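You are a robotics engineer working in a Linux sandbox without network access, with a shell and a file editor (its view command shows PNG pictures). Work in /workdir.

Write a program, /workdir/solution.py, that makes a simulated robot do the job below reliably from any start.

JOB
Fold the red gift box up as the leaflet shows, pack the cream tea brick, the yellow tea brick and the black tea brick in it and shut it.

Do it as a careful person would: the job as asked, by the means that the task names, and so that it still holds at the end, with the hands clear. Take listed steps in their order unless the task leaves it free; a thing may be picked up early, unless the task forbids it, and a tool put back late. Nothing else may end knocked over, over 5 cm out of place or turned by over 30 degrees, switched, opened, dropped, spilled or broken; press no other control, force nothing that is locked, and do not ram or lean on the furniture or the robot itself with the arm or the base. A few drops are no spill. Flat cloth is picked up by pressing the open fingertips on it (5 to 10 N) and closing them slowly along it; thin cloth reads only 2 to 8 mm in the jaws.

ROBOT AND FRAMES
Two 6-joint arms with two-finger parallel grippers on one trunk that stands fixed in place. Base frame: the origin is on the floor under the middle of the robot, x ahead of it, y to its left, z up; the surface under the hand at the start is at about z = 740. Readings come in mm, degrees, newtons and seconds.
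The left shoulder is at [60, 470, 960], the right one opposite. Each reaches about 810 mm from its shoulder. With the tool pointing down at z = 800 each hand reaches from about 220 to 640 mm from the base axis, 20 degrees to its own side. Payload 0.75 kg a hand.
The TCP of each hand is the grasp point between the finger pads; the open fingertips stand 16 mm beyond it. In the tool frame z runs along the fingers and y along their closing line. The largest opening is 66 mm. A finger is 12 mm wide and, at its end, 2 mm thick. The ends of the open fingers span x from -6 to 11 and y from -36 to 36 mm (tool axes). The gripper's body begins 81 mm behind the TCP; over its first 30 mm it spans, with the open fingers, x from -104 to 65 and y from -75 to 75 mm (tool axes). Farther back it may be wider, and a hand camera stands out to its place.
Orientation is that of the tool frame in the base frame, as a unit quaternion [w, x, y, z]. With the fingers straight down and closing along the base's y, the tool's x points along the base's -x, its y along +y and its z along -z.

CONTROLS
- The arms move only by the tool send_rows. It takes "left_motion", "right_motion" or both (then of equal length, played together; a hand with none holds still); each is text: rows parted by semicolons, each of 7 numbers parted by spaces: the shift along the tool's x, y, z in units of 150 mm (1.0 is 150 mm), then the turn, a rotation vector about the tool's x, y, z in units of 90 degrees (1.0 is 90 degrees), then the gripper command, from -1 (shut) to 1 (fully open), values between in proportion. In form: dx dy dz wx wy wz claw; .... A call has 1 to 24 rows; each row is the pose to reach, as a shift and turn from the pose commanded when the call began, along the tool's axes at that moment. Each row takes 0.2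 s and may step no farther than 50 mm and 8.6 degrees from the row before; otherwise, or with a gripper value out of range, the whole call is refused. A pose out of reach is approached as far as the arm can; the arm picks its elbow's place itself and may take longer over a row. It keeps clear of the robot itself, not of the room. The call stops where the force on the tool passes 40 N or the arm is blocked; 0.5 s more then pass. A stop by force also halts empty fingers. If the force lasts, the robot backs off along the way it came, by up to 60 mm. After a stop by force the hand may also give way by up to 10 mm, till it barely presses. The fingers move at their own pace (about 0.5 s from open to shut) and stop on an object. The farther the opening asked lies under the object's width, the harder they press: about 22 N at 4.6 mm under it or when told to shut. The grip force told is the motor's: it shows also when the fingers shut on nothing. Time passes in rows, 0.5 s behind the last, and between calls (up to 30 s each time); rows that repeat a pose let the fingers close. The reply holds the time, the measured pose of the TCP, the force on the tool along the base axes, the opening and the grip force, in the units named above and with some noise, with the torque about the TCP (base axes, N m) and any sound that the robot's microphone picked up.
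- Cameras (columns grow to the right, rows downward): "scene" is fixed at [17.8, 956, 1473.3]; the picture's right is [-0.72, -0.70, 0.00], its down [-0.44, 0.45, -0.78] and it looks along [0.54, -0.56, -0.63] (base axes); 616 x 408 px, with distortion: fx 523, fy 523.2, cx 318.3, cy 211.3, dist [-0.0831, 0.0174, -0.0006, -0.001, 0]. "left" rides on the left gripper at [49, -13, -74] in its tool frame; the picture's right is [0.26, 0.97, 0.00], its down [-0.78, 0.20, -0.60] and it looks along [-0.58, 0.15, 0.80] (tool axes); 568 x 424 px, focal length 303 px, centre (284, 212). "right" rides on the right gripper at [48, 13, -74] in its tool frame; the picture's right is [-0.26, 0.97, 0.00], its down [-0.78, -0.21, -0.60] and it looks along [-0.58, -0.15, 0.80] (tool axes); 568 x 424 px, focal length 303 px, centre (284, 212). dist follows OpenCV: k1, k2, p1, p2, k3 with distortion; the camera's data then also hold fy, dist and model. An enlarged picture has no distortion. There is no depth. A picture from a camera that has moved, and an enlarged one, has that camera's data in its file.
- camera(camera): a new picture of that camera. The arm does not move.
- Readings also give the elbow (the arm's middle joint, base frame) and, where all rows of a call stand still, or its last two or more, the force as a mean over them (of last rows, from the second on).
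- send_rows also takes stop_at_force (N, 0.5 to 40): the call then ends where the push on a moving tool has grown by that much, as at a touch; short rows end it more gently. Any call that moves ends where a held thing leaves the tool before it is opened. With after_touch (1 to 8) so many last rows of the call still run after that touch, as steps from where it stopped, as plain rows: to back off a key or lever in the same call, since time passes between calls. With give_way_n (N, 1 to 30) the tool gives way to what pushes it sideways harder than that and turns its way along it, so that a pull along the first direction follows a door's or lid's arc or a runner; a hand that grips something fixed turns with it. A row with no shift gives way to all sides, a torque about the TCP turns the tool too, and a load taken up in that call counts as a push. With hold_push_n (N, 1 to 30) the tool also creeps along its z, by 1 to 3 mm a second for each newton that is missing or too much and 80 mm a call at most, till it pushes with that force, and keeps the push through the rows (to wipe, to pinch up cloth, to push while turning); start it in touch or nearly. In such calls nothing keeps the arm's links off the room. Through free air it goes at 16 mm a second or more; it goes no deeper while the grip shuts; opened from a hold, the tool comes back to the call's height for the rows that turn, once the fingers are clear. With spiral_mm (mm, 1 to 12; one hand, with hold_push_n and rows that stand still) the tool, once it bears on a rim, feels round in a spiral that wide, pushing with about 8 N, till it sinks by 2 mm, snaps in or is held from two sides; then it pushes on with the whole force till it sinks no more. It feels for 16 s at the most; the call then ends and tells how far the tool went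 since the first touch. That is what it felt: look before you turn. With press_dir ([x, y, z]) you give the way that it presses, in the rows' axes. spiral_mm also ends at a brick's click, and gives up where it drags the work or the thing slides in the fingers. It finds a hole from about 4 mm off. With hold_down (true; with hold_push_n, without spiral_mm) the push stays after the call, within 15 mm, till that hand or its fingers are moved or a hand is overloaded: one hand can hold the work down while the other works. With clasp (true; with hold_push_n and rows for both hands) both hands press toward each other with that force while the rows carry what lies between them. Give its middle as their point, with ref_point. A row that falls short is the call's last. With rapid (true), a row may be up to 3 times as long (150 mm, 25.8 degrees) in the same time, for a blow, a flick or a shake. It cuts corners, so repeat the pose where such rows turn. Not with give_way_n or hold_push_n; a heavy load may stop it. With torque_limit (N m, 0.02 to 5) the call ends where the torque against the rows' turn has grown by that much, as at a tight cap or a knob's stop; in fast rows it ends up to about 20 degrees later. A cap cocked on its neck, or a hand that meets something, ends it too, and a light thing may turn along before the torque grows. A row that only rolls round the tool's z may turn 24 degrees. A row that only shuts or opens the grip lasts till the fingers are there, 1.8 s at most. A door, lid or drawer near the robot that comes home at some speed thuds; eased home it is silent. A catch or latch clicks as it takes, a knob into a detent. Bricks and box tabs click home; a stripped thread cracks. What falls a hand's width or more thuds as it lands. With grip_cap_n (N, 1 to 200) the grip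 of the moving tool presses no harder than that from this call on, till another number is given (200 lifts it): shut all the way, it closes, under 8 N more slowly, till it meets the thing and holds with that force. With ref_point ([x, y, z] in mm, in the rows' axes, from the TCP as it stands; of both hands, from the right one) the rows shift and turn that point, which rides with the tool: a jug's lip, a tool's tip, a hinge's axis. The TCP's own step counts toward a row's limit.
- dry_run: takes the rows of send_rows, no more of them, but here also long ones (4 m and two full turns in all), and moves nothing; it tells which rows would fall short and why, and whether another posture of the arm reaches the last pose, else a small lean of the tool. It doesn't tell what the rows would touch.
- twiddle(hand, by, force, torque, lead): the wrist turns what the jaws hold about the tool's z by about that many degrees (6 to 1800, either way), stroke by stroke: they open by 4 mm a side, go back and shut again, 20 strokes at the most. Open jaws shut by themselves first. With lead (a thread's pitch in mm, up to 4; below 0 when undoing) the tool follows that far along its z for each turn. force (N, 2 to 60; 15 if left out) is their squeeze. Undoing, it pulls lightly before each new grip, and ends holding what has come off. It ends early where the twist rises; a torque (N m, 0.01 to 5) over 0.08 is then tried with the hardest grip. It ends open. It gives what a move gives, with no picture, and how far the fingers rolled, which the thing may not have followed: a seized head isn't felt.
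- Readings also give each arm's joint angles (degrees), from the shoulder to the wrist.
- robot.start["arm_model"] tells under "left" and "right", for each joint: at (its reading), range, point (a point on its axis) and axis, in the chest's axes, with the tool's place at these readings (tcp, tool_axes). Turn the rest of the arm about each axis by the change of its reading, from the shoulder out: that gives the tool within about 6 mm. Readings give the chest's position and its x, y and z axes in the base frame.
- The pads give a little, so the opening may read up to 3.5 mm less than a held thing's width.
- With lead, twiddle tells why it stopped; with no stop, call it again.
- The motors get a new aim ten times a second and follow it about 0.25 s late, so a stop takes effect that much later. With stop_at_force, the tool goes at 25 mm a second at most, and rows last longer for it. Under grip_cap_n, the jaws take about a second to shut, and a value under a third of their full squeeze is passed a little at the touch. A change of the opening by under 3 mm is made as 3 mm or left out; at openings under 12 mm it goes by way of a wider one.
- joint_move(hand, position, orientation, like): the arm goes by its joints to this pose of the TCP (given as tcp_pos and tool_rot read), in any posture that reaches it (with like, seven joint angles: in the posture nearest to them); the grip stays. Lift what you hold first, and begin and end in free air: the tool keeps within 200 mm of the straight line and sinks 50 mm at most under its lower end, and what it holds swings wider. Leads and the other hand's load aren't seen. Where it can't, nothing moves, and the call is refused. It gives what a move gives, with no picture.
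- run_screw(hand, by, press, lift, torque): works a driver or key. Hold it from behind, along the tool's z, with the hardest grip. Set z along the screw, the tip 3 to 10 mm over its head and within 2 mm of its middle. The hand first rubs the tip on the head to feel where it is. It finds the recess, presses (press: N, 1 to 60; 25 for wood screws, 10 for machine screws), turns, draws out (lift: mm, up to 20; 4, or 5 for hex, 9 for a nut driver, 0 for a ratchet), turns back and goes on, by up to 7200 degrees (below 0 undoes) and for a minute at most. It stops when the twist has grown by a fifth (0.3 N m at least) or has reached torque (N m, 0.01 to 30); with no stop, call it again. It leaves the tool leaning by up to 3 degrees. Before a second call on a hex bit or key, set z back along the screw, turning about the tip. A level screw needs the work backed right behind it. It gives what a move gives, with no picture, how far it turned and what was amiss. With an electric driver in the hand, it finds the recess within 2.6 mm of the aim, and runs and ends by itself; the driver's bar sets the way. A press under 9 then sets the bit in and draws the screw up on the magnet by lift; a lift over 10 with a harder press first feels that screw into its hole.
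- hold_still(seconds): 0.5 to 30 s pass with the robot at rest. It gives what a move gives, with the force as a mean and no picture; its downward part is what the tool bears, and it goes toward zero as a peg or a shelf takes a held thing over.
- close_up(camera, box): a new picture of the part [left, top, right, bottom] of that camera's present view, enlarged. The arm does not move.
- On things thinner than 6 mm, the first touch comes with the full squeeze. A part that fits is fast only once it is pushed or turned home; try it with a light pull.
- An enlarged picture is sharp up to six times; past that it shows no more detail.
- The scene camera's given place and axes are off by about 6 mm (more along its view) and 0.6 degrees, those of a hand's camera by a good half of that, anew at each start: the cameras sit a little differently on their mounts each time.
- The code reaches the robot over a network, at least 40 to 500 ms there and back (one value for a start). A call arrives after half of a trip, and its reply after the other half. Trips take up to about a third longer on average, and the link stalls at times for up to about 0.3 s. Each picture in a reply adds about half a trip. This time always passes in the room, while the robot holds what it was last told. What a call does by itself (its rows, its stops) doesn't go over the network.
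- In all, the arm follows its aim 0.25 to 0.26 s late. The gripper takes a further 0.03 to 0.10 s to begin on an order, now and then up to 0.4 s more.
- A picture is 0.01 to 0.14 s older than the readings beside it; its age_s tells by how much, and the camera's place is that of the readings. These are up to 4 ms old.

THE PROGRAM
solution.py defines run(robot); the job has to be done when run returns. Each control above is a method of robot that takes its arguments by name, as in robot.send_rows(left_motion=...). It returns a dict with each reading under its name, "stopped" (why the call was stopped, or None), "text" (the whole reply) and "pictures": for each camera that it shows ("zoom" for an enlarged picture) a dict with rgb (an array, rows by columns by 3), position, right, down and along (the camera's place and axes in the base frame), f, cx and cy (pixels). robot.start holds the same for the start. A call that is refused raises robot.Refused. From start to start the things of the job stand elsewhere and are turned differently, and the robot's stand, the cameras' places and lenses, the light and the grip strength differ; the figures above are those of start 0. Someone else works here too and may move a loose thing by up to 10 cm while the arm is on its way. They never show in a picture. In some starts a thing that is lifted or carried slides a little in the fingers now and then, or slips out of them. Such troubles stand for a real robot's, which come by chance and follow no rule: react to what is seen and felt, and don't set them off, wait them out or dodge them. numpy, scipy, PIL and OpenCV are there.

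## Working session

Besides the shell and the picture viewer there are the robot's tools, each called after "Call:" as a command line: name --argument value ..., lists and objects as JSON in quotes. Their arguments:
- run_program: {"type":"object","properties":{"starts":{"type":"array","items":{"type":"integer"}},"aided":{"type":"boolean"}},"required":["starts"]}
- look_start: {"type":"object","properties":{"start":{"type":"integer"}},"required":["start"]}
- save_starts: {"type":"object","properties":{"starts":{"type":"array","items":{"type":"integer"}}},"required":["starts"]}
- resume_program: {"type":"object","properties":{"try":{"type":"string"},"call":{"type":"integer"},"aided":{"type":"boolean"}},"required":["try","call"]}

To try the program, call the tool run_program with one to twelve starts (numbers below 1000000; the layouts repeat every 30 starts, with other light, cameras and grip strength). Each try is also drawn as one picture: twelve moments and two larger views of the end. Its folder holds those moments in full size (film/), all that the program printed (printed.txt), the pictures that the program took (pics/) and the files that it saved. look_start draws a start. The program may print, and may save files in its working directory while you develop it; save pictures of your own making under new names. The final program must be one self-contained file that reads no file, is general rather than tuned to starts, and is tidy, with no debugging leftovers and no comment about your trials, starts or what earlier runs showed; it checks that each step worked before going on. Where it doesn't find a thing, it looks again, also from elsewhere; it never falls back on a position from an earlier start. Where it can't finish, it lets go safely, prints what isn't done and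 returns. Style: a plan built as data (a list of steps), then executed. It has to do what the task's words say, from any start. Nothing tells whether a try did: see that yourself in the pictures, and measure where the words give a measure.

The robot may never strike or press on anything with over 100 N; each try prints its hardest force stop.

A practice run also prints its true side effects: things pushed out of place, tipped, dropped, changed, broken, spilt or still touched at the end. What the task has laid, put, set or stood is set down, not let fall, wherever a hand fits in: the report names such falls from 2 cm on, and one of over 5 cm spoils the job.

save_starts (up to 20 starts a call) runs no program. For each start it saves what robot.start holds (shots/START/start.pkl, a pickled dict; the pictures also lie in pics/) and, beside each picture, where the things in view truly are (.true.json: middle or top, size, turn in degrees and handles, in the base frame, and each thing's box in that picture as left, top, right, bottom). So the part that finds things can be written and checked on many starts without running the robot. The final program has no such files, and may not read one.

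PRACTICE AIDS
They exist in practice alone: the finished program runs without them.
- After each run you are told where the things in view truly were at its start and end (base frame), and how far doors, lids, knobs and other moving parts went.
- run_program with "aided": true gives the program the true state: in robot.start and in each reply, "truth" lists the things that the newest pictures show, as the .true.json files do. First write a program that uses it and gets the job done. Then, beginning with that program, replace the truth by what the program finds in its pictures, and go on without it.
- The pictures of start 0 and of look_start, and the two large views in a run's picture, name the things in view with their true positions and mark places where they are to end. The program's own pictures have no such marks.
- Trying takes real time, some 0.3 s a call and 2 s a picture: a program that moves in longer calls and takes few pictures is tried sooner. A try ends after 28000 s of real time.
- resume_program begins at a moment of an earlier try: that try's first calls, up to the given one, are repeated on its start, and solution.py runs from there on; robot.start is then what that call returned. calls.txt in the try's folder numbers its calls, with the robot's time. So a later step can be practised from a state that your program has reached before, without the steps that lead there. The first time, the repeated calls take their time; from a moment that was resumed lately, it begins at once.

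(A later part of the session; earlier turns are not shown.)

```bash
cd /workdir; sed -n 330,653p old/n_exp.py
```

```text
    duo(rig,h,[B@T for T,w in a[1:]],[rot(B[:3,0],-6*j)@UP*(4+j*.15) for j in range(1,len(a))],o,24); st(rig,h,'raised'); snap(rig,'raised',(0,-60,20),110); save(rig,'raised')
    for part,pv,pz in (([0,1,2],6,0),([3,4],4,F),([5,5],2,F)):
        duo(rig,h,[B@c[j][0] for j in part],pv*v-pz*UP,o,24,opening=[c[j][1] for j in part]); st(rig,h,'crimp')
    snap(rig,'half',(0,-60,20),110); unhold(rig,o,70); st(rig,h,'alone')
    for part in ([6,7],[8,9],[10,11]):
        duo(rig,h,[B@c[j][0] for j in part],-F*UP*(1 if part[0]<10 else .5),opening=[c[j][1] for j in part]); st(rig,h,'crimp')
    T=B@c[-1][0]; rig.go(h,T,T,T,opening=0,push=-4*UP); st(rig,h,'shut'); snap(rig,'shut',(0,-60,20),110); save(rig,'shut')
    rig.go(h,T,T,opening=30); st(rig,h,'open'); rig.go(h,lift(T,80)); st(rig,h,'away'); snap(rig,'away',(0,-60,20),110)
def crimp_pose(i,flip,u=0,r=35):
    """i: how far the inner wall hangs below level"""
    c,s=np.cos(np.radians(i)),np.sin(np.radians(i)); inner=np.array([-54.7+r*c+1.5*s-np.interp(i,[0,50],[2,0]),46.5-r*s+1.5*c])
    lean=np.interp(i,[-30,0,20,45],[36,17,8,0]); v=np.interp(i,[0,50],[-65,-63])
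    return two_tips(u,np.array([v,inner[1]-(inner[0]-v)*np.tan(np.radians(lean))]),inner,flip)
def crimp3(rig,h,F=10):
    be=rig.belief; o=other(h); an=dict(be.angles); arm=rig.arms[h]
    def raise_(a,flip):
        p=apply(panel_poses({'front':a})['front'],(0,-61.5-39,0))[1:]; p[1]=max(p[1],1.5)
        return two_tips(0,p,p+64*np.array([np.cos(.7),np.sin(.7)]),flip)
    flip=pick_flip(rig,h,lambda s:[raise_(0,s)[0]]+[crimp_pose(i,s)[0] for i in (0,45,90)]); a=[raise_(x,flip) for x in np.arange(0,85,6)]
    k=find_hold(rig.arms[o].chain,be.box,[(0,v,1) for v in (15,)],a[::3]+[crimp_pose(i,flip) for i in (-20,0,20)],box_cloud(an,('floor','back','lid')),azs=range(60,121,15),leans=(35,42))[0]
    hold2(rig,o,*k[1:5],f=24)
    T=hover(rig,h,pose(None,(0,-32,0))@a[0][0],64); B=be.box; v=B[:3,1]; rig.go(h,T); rig.go(h,B@a[0][0],speed=6); st(rig,h,'under')
    duo(rig,h,[B@T for T,w in a[1:]],[rot(B[:3,0],-6*j)@UP*(4+j*.1) for j in range(1,len(a))],o,24); st(rig,h,'raised'); snap(rig,'raised',(0,-60,20),110); save(rig,'raised')
    def step(angles,push,o):
        P=[crimp_pose(i,flip) for i in angles]; duo(rig,h,[B@T for T,w in P],push,o,24,opening=[w for T,w in P])
        z=max(apply(inv(B)@arm.tool,TIP+[0,s*arm.width/2,0]).tolist()[1:] for s in (1,-1))[1]
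        now=np.degrees(np.arcsin(np.clip((48-z)/35,-1,1))); st(rig,h,'aim %d now %d F %d'%(angles[-1],now,-push[2])); return now
    now=step([-30,-20,-10],5*v-2*UP,o)
    for n in range(14):
        aim=min(now+14,66); was=now
        now=step([aim,aim],v*np.interp(now,[-10,15],[5,0])-F*UP,o)
        F=min(F+3,24) if now<was+5 else F
        if o and now>12: snap(rig,'half',(0,-60,20),110); unhold(rig,o,70); o=None
        if now>55: break
    else: return
    T=B@crimp_pose(70,flip)[0]; rig.go(h,T,T,T,T,opening=0,push=-4*UP); st(rig,h,'shut'); snap(rig,'shut',(0,-60,20),110); save(rig,'shut')
    rig.go(h,T,T,opening=30); st(rig,h,'open'); rig.go(h,lift(T,80)); st(rig,h,'away'); snap(rig,'away',(0,-60,20),110)
def crimp_pose(i,flip,u=0,r=32):
    """i: how far the inner wall hangs below level"""
    c,s=np.cos(np.radians(i)),np.sin(np.radians(i)); v=np.interp(i,[0,50],[-67,-63])
    inner=np.array([v+np.interp(i,[-40,0],[5,7.5])+r*c+1.5*s,np.interp(i,[-40,0],[51,46.5])-r*s+1.5*c])
    zo=np.interp(i,[-45,-20,0,20,45,90],[43,39,36,30,24,14.5])
    return two_tips(u,np.array([v,min(zo,inner[1])]),inner,flip)
def crimp4(rig,h,F=8):
    be=rig.belief; o=other(h); arm=rig.arms[h]; B=be.box; v=B[:3,1]; flip=np.sign((inv(B)@arm.tool)[1,1])
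    def step(angles,push,o):
        P=[crimp_pose(i,flip) for i in angles]; duo(rig,h,[B@T for T,w in P],push,o,24,opening=[w for T,w in P])
        z=max(apply(inv(B)@arm.tool,TIP+[0,s*arm.width/2,0]).tolist()[1:] for s in (1,-1))[1]
        now=np.degrees(np.arcsin(np.clip((48-z)/32,-1,1))); st(rig,h,'aim %d now %d F %d'%(angles[-1],now,-push[2])); return now
    o_=np.array([-67,43.]); d=np.array([np.cos(.92),np.sin(.92)])
    P=[two_tips(0,o_,o_+w*d,flip) for w in (64,64,64,52,42,42)]; duo(rig,h,[B@T for T,w in P],5*v,o,24,opening=[w for T,w in P]); st(rig,h,'over')
    now=step([-45,-35,-25,-15,-5],4*v-5*UP,o)
    for n in range(14):
        aim=min(now+14,66); was=now
        now=step([aim-7,aim,aim],v*np.interp(now,[-10,15],[4,0])-F*UP,o)
        F=min(F+3,24) if now<was+5 else F
        if o and now>15: snap(rig,'half',(0,-60,20),110); unhold(rig,o,70); o=None
        if now>55: break
    else: return
    T=B@crimp_pose(70,flip)[0]; rig.go(h,T,T,T,T,opening=0,push=-4*UP); st(rig,h,'shut'); snap(rig,'shut',(0,-60,20),110); save(rig,'shut')
    rig.go(h,T,T,opening=30); st(rig,h,'open'); rig.go(h,lift(T,80)); st(rig,h,'away'); snap(rig,'away',(0,-60,20),110)
def follow(rig,h,path,o=None,chunk=2,limit=22,within=3,tries=3,extra=None,tag='f'):
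    """path: (pose, opening, push) in the box frame"""
    arm=rig.arms[h]; B=rig.belief.box; extra=np.zeros(3) if extra is None else extra
    for k in range(0,len(path),chunk):
        part=path[k:k+chunk]
        for n in range(tries):
            f=np.array([B[:3,:3]@p+extra for _,_,p in part]); f*=np.minimum(1,limit/(np.linalg.norm(f,axis=1,keepdims=True)+1e-9))
            if duo(rig,h,[B@T for T,_,_ in part],f,o,24,opening=[w for _,w,_ in part]): print('STOP')
            lag=apply(B@part[-1][0],TIP)-arm.tip; extra=f[-1]-B[:3,:3]@part[-1][2]+.7*rig.stiffness(h)@lag
            st(rig,h,'%s%d f%s lag%s'%(tag,k,(f[-1]@B[:3,:3])[1:].round(),(lag@B[:3,:3])[1:].round()))
            if np.linalg.norm(lag)<within: break
            part=part[-1:]
    return extra
def crimp_pose(i,flip,u=0,r=31):
    """i: how far the inner wall hangs below level"""
    c,s=np.cos(np.radians(i)),np.sin(np.radians(i)); v=np.interp(i,[0,50],[-65.5,-63])
    inner=np.array([v+np.interp(i,[-40,0],[4,7])+r*c+1.5*s,np.interp(i,[-40,0],[51,46.5])-r*s+1.5*c])
    zo=np.interp(i,[-45,0,20,45,90],[33,32,29,23,15.5])
    F=np.interp(i,[-40,0,15,50,80],[0,5,10,8,4]); push=np.array([0,np.interp(i,[-40,0,20],[6,3,0]),-F])
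    return (*two_tips(u,np.array([v,min(zo,inner[1])]),inner,flip),push)
def crimp4(rig,h,F=8):
    be=rig.belief; o=other(h); arm=rig.arms[h]; B=be.box; v=B[:3,1]; flip=np.sign((inv(B)@arm.tool)[1,1])
    o_=np.array([-65.5,33.]); P=lambda w,l: (*two_tips(0,o_,o_+w*np.array([np.cos(l),np.sin(l)]),flip),np.array([0,6.,0]))
    e=follow(rig,h,[P(64,.8),P(64,.9),P(64,1.02),P(56,1.03),P(50,1.03),P(50,1.03)],o,chunk=3,tag='over')
    e=follow(rig,h,[crimp_pose(i,flip) for i in range(-42,25,6)],o,chunk=3,extra=e)
    snap(rig,'half',(0,-60,20),110); unhold(rig,o,70); save(rig,'half')
    e=follow(rig,h,[crimp_pose(i,flip) for i in range(30,70,7)],None,chunk=2,extra=e)
    T=B@crimp_pose(75,flip)[0]; rig.go(h,T,T,T,T,opening=0,push=-4*UP); st(rig,h,'shut'); snap(rig,'shut',(0,-60,20),110); save(rig,'shut')
    if arm.width>20: return
    rig.go(h,T,T,opening=30); st(rig,h,'open'); rig.go(h,lift(T,80)); st(rig,h,'away'); snap(rig,'away',(0,-60,20),110)
def crimp5(rig,h):
    be=rig.belief; arm=rig.arms[h]; B=be.box; v=B[:3,1]; flip=np.sign((inv(B)@arm.tool)[1,1])
    e=follow(rig,h,[crimp_pose(i,flip,r=r) for i,r in ((25,33),(32,35),(39,36),(46,37),(53,38),(60,39))],None,chunk=2,tries=2,extra=-3*UP)
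    P=lambda zo,zi,w: (*two_tips(0,np.array([-63,zo]),np.array([-63+w,zi]),flip),np.array([0,0,-4.]))
    e=follow(rig,h,[P(9,7,25),P(8,4,25)],None,chunk=2,tries=2); save(rig,'low')
    T=B@P(8,4,25)[0]; rig.go(h,T,T,T,opening=0,push=-4*UP); st(rig,h,'shut')
    for zo,zi,w in ((6,5,18),(4,6,16),(7,6,14),(4,5,12)):
        T=B@P(zo,zi,w)[0]; rig.go(h,T,T,opening=0,push=-2*UP); st(rig,h,'roll')
    snap(rig,'shut',(0,-60,20),110); save(rig,'shut')
    if arm.width>14: return
    rig.go(h,T,T,opening=30); st(rig,h,'open'); rig.go(h,lift(T,80)); st(rig,h,'away'); snap(rig,'away',(0,-60,20),110); save(rig,'away')
def anchor(rig,h):
    arm=rig.arms[h]; T=lift(arm.chain.forward(arm.q)[0],15); x,y,z,w=Rotation.from_matrix(T[:3,:3]).as_quat()
    rig.note(rig.robot.joint_move(hand=h,position=T[:3,3].tolist(),orientation=[w,x,y,z])); arm.aim=T; arm.sent=arm.q.copy(); arm.way=np.zeros(6)
def crack2(rig,h,name,along,f=20,cap=9,a=17,w=58):
    be=rig.belief; P=PANELS[name]; p=P.pivot+along*P.axis+(P.length+5-w)*P.out
    Tb=about(p,P.axis,-2.7)@bpose(rig,h,P.out,0,P.out,p+.5*UP,w,-P.out)
    T=hover(rig,h,Tb,w); B=be.box; inner=apply(B,p+MID*UP); u=B[:3,:3]@P.out
    rig.go(h,lift(T,5)); rig.go(h,T,T,push=[-f/2*UP,-f*.8*UP]); rig.go(h,T,T,T,T,T,opening=0,push=-f*.8*UP,cap=cap); st(rig,h,'closed')
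    Q=about(inner,np.cross(UP,u),-a)@T
    rig.go(h,Q,push=-f*UP-4*u,speed=10); st(rig,h,'rocked')
    Q=lift(Q,3); rig.go(h,Q,Q,Q,opening=66,cap=200); rig.go(h,pose(None,-20*Q[:3,2]+30*UP)@Q); st(rig,h,'rest')
def sweep3(rig,h,name,top,r,along=0,lean=35,w=24,M=150,o=None):
    be=rig.belief; P=PANELS[name]; a0=be.angles[name]; an=dict(be.angles)
    flip=pick_flip(rig,h,lambda s:[sweep_poses(an,name,along,r,lean,w,s)[0](a) for a in (0,top)])
    arc,nrm=sweep_poses(an,name,along,r,lean,w,flip)
    T=hover(rig,h,arc(0,P.length-r+9),w); B=be.box; rig.go(h,T); rig.go(h,B@arc(0),speed=6); st(rig,h,'under')
    s=np.r_[np.arange(6,top,8.),top]
    follow(rig,h,[(arc(a),w,nrm(a)*M/r*np.clip((a-a0)/(13+.7*a0),0,1)) for a in s],o,chunk=5,within=2,tries=2)
    s=np.arange(top,.58*(top-13)-12,-10)
    rig.go(h,*[B@arc(a) for a in s],speed=12); rig.go(h,B@pose(None,15*P.out+50*UP)@arc(s[-1]),speed=16); st(rig,h,'rest')
def sweep4(rig,h,name,top,r,spots,azs,along=0,lean=35,w=24,M=150,flatten=('lid',)):
    be=rig.belief; P=PANELS[name]; an=dict(be.angles); o=other(h); an.update({f:0 for f in flatten}); a0=an[name]
    flip=pick_flip(rig,h,lambda s:[sweep_poses(an,name,along,r,lean,w,s)[0](a) for a in (0,top)])
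    arc,nrm=sweep_poses(an,name,along,r,lean,w,flip)
    T=hover(rig,h,arc(0,P.length-r+12),w,up=25); B=be.box; rig.go(h,T); rig.go(h,B@arc(0),speed=6); st(rig,h,'under')
    c=find_hold(rig.arms[o].chain,be.box,spots,[(arc(a),w) for a in np.linspace(0,top,6)],box_cloud(dict(an,**{name:top}),('floor','back','lid')),azs=azs,leans=(25,35,42))[0]
    hold2(rig,o,*c[1:5],f=24); st(rig,h,'held')
    s=np.r_[np.arange(6,top,8.),top]
    follow(rig,h,[(arc(a),w,nrm(a)*M/r*np.clip((a-a0)/(13+.7*a0),0,1)) for a in s],o,chunk=5,within=2,tries=2)
    s=np.arange(top,.58*(top-13)-12,-10)
    rig.go(h,*[B@arc(a) for a in s],speed=12); rig.go(h,B@pose(None,15*P.out+50*UP)@arc(s[-1]),speed=16); unhold(rig,o); st(rig,h,'rest')
def travel(rig,h,T,opening=None,high=110):
    arm=rig.arms[h]; now=rig.belief.tool(h,arm.sent); z=rig.belief.table+high
    def up(A):
        A=lift(A,max(z-apply(A,TIP)[2],0)); ax=np.cross(UP,arm.chain.shoulder-A[:3,3])
        for k in range(8):
            if arm.chain.inverse(A)[1]>4: break
            A=about(apply(A,TIP),ax,2)@A
        return A
    if apply(now,TIP)[2]<z-1: rig.go(h,up(now),speed=20)
    rig.swing(h,up(T),opening=opening); rig.go(h,T,speed=16)
def lid_pose(back,lid,flip,s=100,lean=40,w=64,u=0,off=0):
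    M=panel_poses({'back':back,'lid':lid})['lid']; p=apply(M,(u,106.5+s,-off)); p[2]=max(p[2],1.5)
    R=posture(np.eye(4),(0,1),lean,(0,flip)); return at(R,p,finger(R,np.array([0,1.,0]),w)),w,M[:3,2]
def back_up(rig,h,top=22):
    be=rig.belief; o=other(h); an=dict(be.angles)
    path=lambda f:[lid_pose(a,min(a/3,8),f,s=np.interp(a,[0,60],[104,95])) for a in range(0,91,6)]+[lid_pose(90,l,f,s=95) for l in np.linspace(12,top,3)]
    flip=pick_flip(rig,h,lambda f:[p[0] for p in path(f)]); P=path(flip)
    c=find_hold(rig.arms[o].chain,be.box,[(0,v,1) for v in (-10,)],[p[:2] for p in P[::4]],np.vstack([box_cloud(an,('floor',)),box_cloud(dict(an,back=90,lid=top),('floor',))]),azs=(250,270,290),leans=(30,35))[0]
    hold2(rig,o,*c[1:5],f=20)
    T=hover(rig,h,pose(None,(0,26,0))@P[0][0],64,up=25); B=be.box; rig.go(h,T); rig.go(h,B@P[0][0],speed=6); st(rig,h,'under')
    follow(rig,h,[(T,w,3*n) for T,w,n in P],o,chunk=5,within=3,tries=2); snap(rig,'up',(0,60,60),200)
    rig.go(h,*[B@p[0] for p in P[:5:-1]],speed=16); rig.go(h,B@pose(None,(0,35,0))@P[6][0]); unhold(rig,o); st(rig,h,'rest')
def back_up(rig,h,top=22):
    be=rig.belief; o=other(h); an=dict(be.angles); b0=max(an['back'],0); l0=an['lid']
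    path=lambda f:[lid_pose(a,l0+min((a-b0)/3,8),f,s=np.interp(a,[b0,60],[100,92])) for a in np.linspace(b0,90,14)]+[lid_pose(90,l,f,s=92) for l in np.linspace(l0+12,top,3)]
    flip=pick_flip(rig,h,lambda f:[p[0] for p in path(f)]); P=path(flip)
    c=find_hold(rig.arms[o].chain,be.box,[(0,v,1) for v in (-10,)],[p[:2] for p in P[::4]],np.vstack([box_cloud(an,('floor',)),box_cloud(dict(an,back=90,lid=top),('floor',))]),azs=(250,270,290),leans=(30,35))[0]
    hold2(rig,o,*c[1:5],f=20)
    T=hover(rig,h,pose(None,(0,30,0))@P[0][0],64,up=25); B=be.box; rig.go(h,T); rig.go(h,B@P[0][0],speed=6); st(rig,h,'under')
    follow(rig,h,[(T,w,3*n) for T,w,n in P],o,chunk=3,within=4,tries=1); snap(rig,'up',(0,60,60),200)
    rig.go(h,*[B@p[0] for p in P[:3:-1]],speed=16); rig.go(h,B@pose(None,(0,35,0))@P[4][0]); unhold(rig,o); st(rig,h,'rest')
def tip2(rig,h,name,along,presses,pre=12):
    be=rig.belief; ch=rig.arms[h].chain; o=other(h); first=True
    C=PANELS[presses[0][0]]
    def T0(f):
        T=wall_pose(be,name,along,flip=f,depth=18); return about(apply(T,TIP),C.axis,pre)@T
    f=pick_flip(rig,h,lambda f:[T0(f),about(C.pivot,C.axis,-30)@T0(f)]); Tb=T0(f)
    T=hover(rig,h,Tb,26,up=32); rig.go(h,T); rig.go(h,T,T,opening=0,cap=200); B=be.box
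    for crease,a,spot,az in presses:
        C=PANELS[crease]; M=lambda s: about(C.pivot,C.axis,-a*s)
        c=find_hold(rig.arms[o].chain,B,[spot],[(M(s)@Tb,4) for s in (0,.5,1)],np.vstack([apply(M(s),box_cloud(be.angles,('front','top','inner') if az<0 else ('back','lid','flap'))) for s in (0,1)]),azs=[az-30,az,az+30])[0]
        hold2(rig,o,*c[1:5],f=22,high=110 if first else 12); first=False
        for s in (.4,.7,1): rig.go(h,B@M(s-.15)@Tb,B@M(s)@Tb,push=-4*UP); st(rig,h,'tipped')
        rig.go(h,B@M(.5)@Tb,T); unhold(rig,o,14)
    unhold(rig,o,50); rig.go(h,T,T,opening=22); rig.go(h,pose(None,-40*T[:3,2])@T); st(rig,h,'rest')
def squeeze_pose(an,name,a,flip,r=30,depth=18):
    P=PANELS[name]; S=PANELS[P.parent]; ps=panel_poses(dict(an,**{name:a})); p=P.pivot+(20.1-depth)*S.out
    W=apply(ps[name],p+r*P.out); O=apply(ps[P.parent],p-r*P.out); half=np.radians(180-a)/2
    R=axes(-ps[P.parent][:3,:3]@S.out,flip*(O-W)); return at(R,(W+O)/2),min(np.linalg.norm(O-W)+3*np.cos(half)+14*np.sin(half),66)
def flatten_ear(rig,h,name,top=172):
    be=rig.belief; an=dict(be.angles); a0=an[name]; o=other(h)
    flip=pick_flip(rig,h,lambda f:[squeeze_pose(an,name,a,f)[0] for a in (a0-8,top)]); P=[squeeze_pose(an,name,a,flip) for a in np.linspace(a0-8,top,9)]
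    c=find_hold(rig.arms[o].chain,be.box,[(0,-10,1)],P[::2],box_cloud(an,('floor',)),azs=range(0,360,30),leans=(25,35))[0]; hold2(rig,o,*c[1:5],f=20)
    T=hover(rig,h,P[0][0],66,up=35); B=be.box; rig.go(h,T); st(rig,h,'down')
    for part in (P[:3],P[3:6],P[6:]): rig.go(h,*[B@T for T,w in part],opening=[w for T,w in part],speed=24); st(rig,h,'sq')
    T=B@P[-1][0]; rig.go(h,T,T,opening=0); st(rig,h,'shut')
    rig.go(h,*[B@T for T,w in P[::-1]],opening=[w+3 for T,w in P[::-1]],speed=30); rig.go(h,lift(B@P[0][0],50)); unhold(rig,o); st(rig,h,'rest')
def squeeze_pose(an,name,a,flip,r=28,depth=17,gap=0):
    P=PANELS[name]; S=PANELS[P.parent]; ps=panel_poses(dict(an,**{name:a})); p=P.pivot+(20.1-depth)*S.out; half=np.radians(180-a)/2; off=(1.5+8*np.sin(half)+gap)*UP
    W=apply(ps[name],p+r*P.out-off); O=apply(ps[P.parent],p-r*P.out-off)
    R=axes(-ps[P.parent][:3,:3]@S.out,flip*(O-W)); return at(R,(W+O)/2),min(np.linalg.norm(O-W),66)
def flatten_ear(rig,h,name,top=170):
    be=rig.belief; an=dict(be.angles); a0=an[name]; o=other(h); s=np.sign(PANELS[name].pivot[0])
    flip=pick_flip(rig,h,lambda f:[squeeze_pose(an,name,a,f)[0] for a in (a0,top)]); P=[squeeze_pose(an,name,a0,flip,gap=5)]+[squeeze_pose(an,name,a,flip) for a in np.linspace(a0,top,8)]
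    c=find_hold(rig.arms[o].chain,be.box,[(-s*u,-10,1) for u in (50,65)],P[::2],box_cloud(an,('floor',)),azs=range(0,360,30),leans=(15,25,35))[0]
    if c[5]<12: raise Trouble('gap')
    hold2(rig,o,*c[1:5],f=20)
    T=hover(rig,h,P[0][0],P[0][1],up=35); B=be.box; rig.go(h,T); st(rig,h,'down')
    for part in (P[1:4],P[4:7],P[7:]): rig.go(h,*[B@T for T,w in part],opening=[w for T,w in part],speed=24); st(rig,h,'sq')
    T=B@P[-1][0]; rig.go(h,T,T,opening=0); st(rig,h,'shut')
    rig.go(h,*[B@T for T,w in P[::-1]],opening=[w+3 for T,w in P[::-1]],speed=30); rig.go(h,lift(B@P[0][0],50)); unhold(rig,o); st(rig,h,'rest')
def pack(rig,h,Bk,u):
    be=rig.belief; ch=rig.arms[h].chain; arm=rig.arms[h]
    G=lambda f: at(axes(-UP,(f,0,0)),np.array([0,0,8.]))
    def sc(T): q,r=ch.inverse(T); return min(r,20)-abs(q[5])/20
    f=max((1,-1),key=lambda f: sc(Bk@G(f))); T=Bk@G(f)
    travel(rig,h,lift(T,20),opening=60); rig.go(h,T); rig.settle(h); rig.go(h,T,T,opening=0,cap=15); print('w',arm.width)
    f=max((1,-1),key=lambda f: G(f)[1,0]); Tb=pose(None,(u,3,3))@G(f)
    T=hover(rig,h,Tb,0,up=55); rig.go(h,lift(T,4),speed=14); rig.go(h,T,push=-2*UP); st(rig,h,'set'); rig.go(h,T,T,opening=50); rig.go(h,lift(T,60))
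def shut_path(flip,u,b0,l0):
    P=[lid_pose(a,l0+12*(a-b0)/(90-b0),flip,s=np.interp(a,[b0,70],[100,92]),u=u) for a in np.linspace(b0,90,10)]
    Q=[lid_pose(90,l,flip,s=np.interp(l,[25,55],[92,76]),w=np.interp(l,[50,65],[64,0]),u=u) for l in np.arange(25,81,5)]
    return P,Q
def shut(rig,h):
    be=rig.belief; o=other(h); an=dict(be.angles)
    flip=pick_flip(rig,h,lambda f:[p[0] for p in sum(shut_path(f,20,an['back'],an['lid']),[])]); P,Q=shut_path(flip,20,an['back'],an['lid'])
    fo=pick_flip(rig,o,lambda f:[hold_pose((-15,-50.5,47),270,40,90+90*f)]); H=hold_pose((-15,-50.5,47),270,40,90+90*fo)
    print('gap',min(hand_gap(T,w,H,0) for T,w,n in Q))
    T=hover(rig,o,H,0,up=12); rig.go(o,T,T,push=[-8*UP,-15*UP]); st(rig,o,'horn')
    T=hover(rig,h,pose(None,(0,28,-5))@P[0][0],64,up=15,high=150); B=be.box; rig.go(h,T); rig.go(h,B@P[0][0],speed=6); st(rig,h,'under')
    def push(path):
        rig.go(h,*[B@T for T,w,n in path],opening=[w for T,w,n in path],push=[B[:3,:3]@n*3 for T,w,n in path]); st(rig,h)
    push(P[:5]); push(P[5:])
    for k in range(0,len(Q),2): push(Q[k:k+2])
    st(rig,o); snap(rig,'in',(0,-20,40),130); save(rig,'in')
def horn(rig,o,u=-15,v=-51.5):
    fo=pick_flip(rig,o,lambda f:[hold_pose((u,v,47.5),270,40,90+90*f)]); H=hold_pose((u,v,47.5),270,40,90+90*fo)
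    T=hover(rig,o,H,0,up=12); rig.go(o,T,T,push=[-7*UP,-13*UP]); st(rig,o,'horn'); return H
def back_up(rig,h,top=20):
    be=rig.belief; o=other(h); an=dict(be.angles); b0=max(an['back'],0); l0=an['lid']
    path=lambda f:[lid_pose(a,l0+min((a-b0)/2,12),f,s=np.interp(a,[b0,60],[103,92]),u=20) for a in np.linspace(b0,90,14)]+[lid_pose(90,top,f,s=92,u=20)]
    flip=pick_flip(rig,h,lambda f:[p[0] for p in path(f)]); P=path(flip)
    horn(rig,o)
    T=hover(rig,h,pose(None,(0,26,0))@P[0][0],64,up=25); B=be.box; rig.go(h,T); rig.go(h,B@P[0][0],speed=6); st(rig,h,'under')
    for part in (P[:7],P[7:]): rig.go(h,*[B@T for T,w,n in part],push=[B[:3,:3]@n*3 for T,w,n in part]); st(rig,h)
    rig.go(h,*[B@p[0] for p in P[:1:-1]],speed=16); T=B@P[2][0]; rig.go(h,pose(None,-75*T[:3,2])@T); unhold(rig,o); st(rig,h,'rest')
def shut(rig,h):
    be=rig.belief; o=other(h); an=dict(be.angles)
    flip=pick_flip(rig,h,lambda f:[p[0] for p in sum(shut_path(f,25,an['back'],an['lid']),[])]); P,Q=shut_path(flip,25,an['back'],an['lid'])
    H=horn(rig,o,-20); print('gap',min(hand_gap(T,w,H,0) for T,w,n in Q))
    T0=pose(None,(0,4,-5))@P[0][0]; T=hover(rig,h,pose(None,-45*T0[:3,2])@T0,64,up=0,high=150); B=be.box; rig.go(h,B@T0); st(rig,h,'under')
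    def push(path):
        rig.go(h,*[B@T for T,w,n in path],opening=[w for T,w,n in path],push=[B[:3,:3]@n*3 for T,w,n in path]); st(rig,h)
    push(P[:5]); push(P[5:]); save(rig,'upright')
    for k in range(0,len(Q),2):
        push(Q[k:k+2])
        if rig.robot.angles().get('lid',90)<25+5*k-12: break
    st(rig,o); snap(rig,'in',(0,-20,40),130); save(rig,'in')
def shut_path(flip,u,b0,l0):
    P=[lid_pose(a,l0+12*(a-b0)/(90-b0),flip,s=np.interp(a,[b0,70],[100,92]),u=u) for a in np.linspace(b0,90,10)]
    Q=[lid_pose(90,l,flip,s=np.interp(l,[25,55],[92,76]),w=np.interp(l,[55,70],[64,0]),u=u) for l in np.arange(25,81,5)]
    return P,Q
def back_up(rig,h,top=52):
    be=rig.belief; o=other(h); an=dict(be.angles); b0=max(an['back'],0); l0=an['lid']
    path=lambda f:[lid_pose(a,l0+min((a-b0)/2,12),f,s=np.interp(a,[b0,60],[103,92]),u=20,lean=np.interp(a,[0,40],[42,50])) for a in np.linspace(b0,90,14)]+[lid_pose(90,l,f,s=np.interp(l,[20,50],[92,84]),u=20,lean=50) for l in np.linspace(25,top,5)]
    flip=pick_flip(rig,h,lambda f:[p[0] for p in path(f)]); P=path(flip)
    H=horn(rig,o); print('gap',min(hand_gap(T,w,H,0) for T,w,n in P))
    T=hover(rig,h,pose(None,(0,40,0))@P[0][0],64,up=25); B=be.box; rig.go(h,T); rig.go(h,B@P[0][0],speed=6); st(rig,h,'under')
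    for part in (P[:7],P[7:14],P[14:]): rig.go(h,*[B@T for T,w,n in part],push=[B[:3,:3]@n*3 for T,w,n in part]); st(rig,h)
    rig.go(h,*[B@p[0] for p in P[:3:-1]],speed=16); T=B@P[4][0]; rig.go(h,pose(None,-75*T[:3,2])@T); unhold(rig,o); st(rig,h,'rest')
def vee_pose(back,lid,flip,u=20,w=60):
    s=np.interp(back+lid,[60,110,135,156,180],[85,66,55,50,50]); M=panel_poses({'back':back,'lid':lid})['lid']; p=apply(M,(u,106.5+s,-1.5))
    lean=50 if back+lid<125 else np.degrees(np.arccos(np.clip((64.5-p[1])/w,0.64,.93)))
    w=w if lean>22 else min(w,(64.5-p[1])/.93)
    R=posture(np.eye(4),(0,1),lean,(0,flip)); return at(R,p,finger(R,np.array([0,-1.,0]),w)),w,M[:3,2]
def tuck_pose(lid,flap,flip,r=27,u=-15,off=0):
    M=panel_poses({'back':90,'lid':lid,'flap':flap})['flap']; p=apply(M,(u,219.5+r,-1.5-off))
    return hold_pose(p,270,48,90+90*flip),0,M[:3,2]
def shut(rig,h,top=106):
    be=rig.belief; o=other(h); an=dict(be.angles); b0,l0=an['back'],an['lid']
    path=lambda f:[vee_pose(a,l0+10*(a-b0)/(90-b0),f) for a in np.linspace(b0,90,9)]+[vee_pose(90,l,f) for l in np.linspace(l0+14,45,3)]
    flip=pick_flip(rig,h,lambda f:[p[0] for p in path(f)]+[vee_pose(90,90,f)[0]]); P=path(flip)
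    H=horn(rig,o,-20); print('gap',min(hand_gap(T,w,H,0) for T,w,n in P))
    T0=pose(None,(0,14,-4))@P[0][0]; T=hover(rig,h,pose(None,(0,30,0))@T0,60,up=0,high=150); B=be.box; rig.go(h,B@T0); st(rig,h,'under')
    def push(path,f=4):
        rig.go(h,*[B@T for T,w,n in path],opening=[w for T,w,n in path],push=[B[:3,:3]@n*f for T,w,n in path]); st(rig,h)
    push(P[:5],2); push(P[5:9]); push(P[9:]); save(rig,'upright')
    T=be.tool(o,rig.arms[o].sent); rig.go(o,pose(None,B[:3,:3]@(0,-45,12))@T); st(rig,h,'alone')
    push([vee_pose(90,l,flip) for l in (50,55,59,63)]); snap(rig,'vee',(0,-20,40),130); sync(rig); save(rig,'vee')
    tuck(rig,h,flip,top)
def tuck(rig,h,flip,top):
    be=rig.belief; o=other(h); f0=be.angles['flap']; l=be.angles['lid']; B=be.box
    fo=pick_flip(rig,o,lambda f:[tuck_pose(l,a,f)[0] for a in (f0,top)])
    T=B@tuck_pose(l,f0,fo,off=16)[0]; rig.go(o,pose(None,B[:3,:3]@(0,-30,-5))@T,T); look(rig,o,True); B=be.box
    for part in np.array_split(np.linspace(f0,top,9),3):
        Q=[tuck_pose(l,a,fo) for a in part]; rig.go(o,*[B@T for T,w,n in Q],push=[B[:3,:3]@n*(a-f0)/8 for a,(T,w,n) in zip(part,Q)]); st(rig,o,'flap')
    save(rig,'pushed')
    for part in np.array_split(np.linspace(l,78,7)[1:],3):
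        V=[vee_pose(90,a,flip) for a in part]; Q=[tuck_pose(a,top-np.interp(a,[72,78],[0,4]),fo,r=np.interp(a,[70,78],[27,18])) for a in part]
        rig.play({h:rig.track(h,[B@T for T,w,n in V],opening=[w for T,w,n in V],push=[B[:3,:3]@(n*5+[0,-5,0]) for T,w,n in V],speed=999),o:rig.track(o,[B@T for T,w,n in Q],push=[B[:3,:3]@n*7 for T,w,n in Q],speed=999)}); st(rig,o,'down'); st(rig,h)
    snap(rig,'in',(0,-20,40),130); save(rig,'in')
    unhold(rig,o,70); st(rig,h,'alone')
    for a,f in ((84,8),(90,12),(92,18)):
        T,w,n=vee_pose(90,a,flip); rig.go(h,B@T,B@T,opening=w,push=-f*UP); st(rig,h,f)
    for z in (0,8,50): rig.go(h,pose(None,B[:3,:3]@(0,z/2,z))@B@T); st(rig,h,z)
    park(rig,o,200); park(rig,h,200); rig.robot.hold_still(seconds=5); snap(rig,'end',(0,-20,40),130)
def tuck2(rig,h,flip,top=109):
    be=rig.belief; o=other(h); A,O=rig.arms[h],rig.arms[o]
    B=be.box; R=B[:3,:3]
    T=be.tool(o,O.sent); rig.go(o,pose(None,R@(0,-45,12))@T)
    V=[vee_pose(90,l,flip) for l in (50,55,60)]; rig.go(h,*[B@T for T,w,n in V],opening=[w for T,w,n in V],push=-6*UP); st(rig,h,'vee')
    f0=be.angles['flap']; l=57
    fo=pick_flip(rig,o,lambda f:[tuck_pose(l,a,f)[0] for a in (f0,top)])
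    T=B@tuck_pose(l-4,f0,fo,off=20)[0]; rig.go(o,pose(None,R@(0,-30,-5))@T,T)
    eo=np.zeros(3); eh=np.zeros(3); slide=0
    steps=[(57,60),(58,75),(60,92),(61,top),(62,top),(65,top),(68,top),(71,top),(73.5,top-1),(76,top-3)]
    for l,a in steps:
        Tv,w,n=vee_pose(90,max(l,60),flip); Tq,_,m=tuck_pose(l,a,fo,r=np.interp(l,[70,76],[28,22]))
        F=9*np.clip((a-f0)/45,0,1); Bo=pose(None,R@(0,slide,0))@B
        rig.play({h:rig.track(h,[B@Tv],opening=w,push=R@([0,-F*.85,-3]+eh)),o:rig.track(o,[Bo@Tq],push=R@(m*F+eo))})
        lag=(apply(B@Tv,TIP)-A.tip)@R; low=max(apply(inv(B)@A.tool,TIP+[0,s*A.width/2,0])[1] for s in (1,-1))
        slide=low-63 if F>5 else 0
        lo=(apply(pose(None,R@(0,slide,0))@B@Tq,TIP)-O.tip)@R
        eh+=.5*R.T@rig.stiffness(h)@R@lag; eo+=.6*R.T@rig.stiffness(o)@R@lo
        st(rig,o,'%d %d lag %s %s slide %.1f e %s %s'%(l,a,lag[1:],lo[1:],slide,eh[1:],eo[1:]))
    snap(rig,'in',(0,-20,40),130); save(rig,'in')
    unhold(rig,o,70); st(rig,h,'alone')
    for a,f in ((84,10),(90,15),(92,20)):
        T,w,n=vee_pose(90,a,flip); rig.go(h,B@T,B@T,opening=w,push=-f*UP); st(rig,h,f)
    for z in (0,8,50): rig.go(h,pose(None,B[:3,:3]@(0,z/2,z))@B@T); st(rig,h,z)
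    park(rig,o,200); park(rig,h,200); rig.robot.hold_still(seconds=5); snap(rig,'end',(0,-20,40),130); save(rig,'end')
```

```bash
cd /workdir; cat old/x_1.py; ls runs
```

```text
def run(robot):
    robot=Spy(robot); rig=Rig(robot); be=rig.belief; rig.scene=robot.start['pictures']['scene']
    b=robot.truth['red gift box']; be.set_box(flat(*b['centre'][:2],b['yaw']),5,2); be.reset(be.at['table'],740,1)
    for h in HANDS:
        be.see_fingers(View(h,robot.start['pictures'][h]))
        arm=rig.arms[h]; T=pose(axes(-UP,[0,1,0]),[300,330*(1 if h=='left' else -1),1000]); x,y,z,w=Rotation.from_matrix(T[:3,:3]).as_quat()
        rig.note(robot.joint_move(hand=h,position=T[:3,3].tolist(),orientation=[w,x,y,z])); arm.aim=T; arm.sent=arm.q.copy()
    for h in HANDS:
        arm=rig.arms[h]; home=be.tool(h,arm.sent)
        for at,far,lean,roll in [((0,30),320,(0,0),0),((0,0),260,(20,0),80),((0,40),230,(20,-25),0),((0,0),260,(20,0),-80),((0,0),220,(10,25),0)]:
            T=look_pose(rig,h,apply(be.box,[*at,0]),far,lean,roll)
            if arm.chain.inverse(T)[1]<3: print('skip'); continue
            rig.swing(h,T); e0=arm.tip-apply(T,TIP); eq=arm.q-arm.sent; rig.settle(h); e1=arm.tip-apply(T,TIP)
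            v=rig.view(h); met,tried=be.see_box([v]); print(h,robot.n,met.sum(),tried.sum(),e0,e1,'cal',arm.tip-apply(T,TIP)-e1,eq.round(2).tolist())
        rig.swing(h,home)
    save(rig,'calibrated')
    # touch tests
    for h,at in (('left',(-60,20,3)),('right',(0,-20,3))):
        arm=rig.arms[h]; B=be.box; home=be.tool(h,arm.sent)
        out=unit(np.r_[(B[:3,3]-arm.chain.shoulder)[:2],0])
        T=best(rig,h,hand_pose(apply(B,at),-UP+.45*out,np.cross(UP,out)))
        rig.swing(h,pose(None,60*UP)@T,opening=0); rig.go(h,pose(None,8*UP)@T); print(apply(inv(B),arm.tip),arm.force)
        for f in (0,2,5,10,15):
            rig.go(h,T,push=-f*UP); print(f,apply(inv(B),arm.tip),arm.force)
        rig.go(h,pose(None,60*UP)@T); rig.swing(h,home,opening=66)
002_start0
003_start4
004_start4
005_start4
006_start12
006_start4
007_start12
007_start4
008_start4
009_start12
010_start12
011_start12
012_start12
013_start12
014_start12
015_start12
016_start12
017_start12
018_start12
019_start12
020_start12
021_start12
022_start12
023_start12
024_start12
025_start12
026_start12
027_start12
028_start12
029_start12
030_start12
031_start12
032_start12
033_start12
034_start12
035_start12
036_start12
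037_start12
038_start12
039_start12
040_start12
041_start12
042_start12
043_start12
044_start12
045_start12
046_start12
047_start12
048_start12
049_start12
050_start12
051_start12
052_start12
053_start12
054_start12
055_start12
056_start12
```

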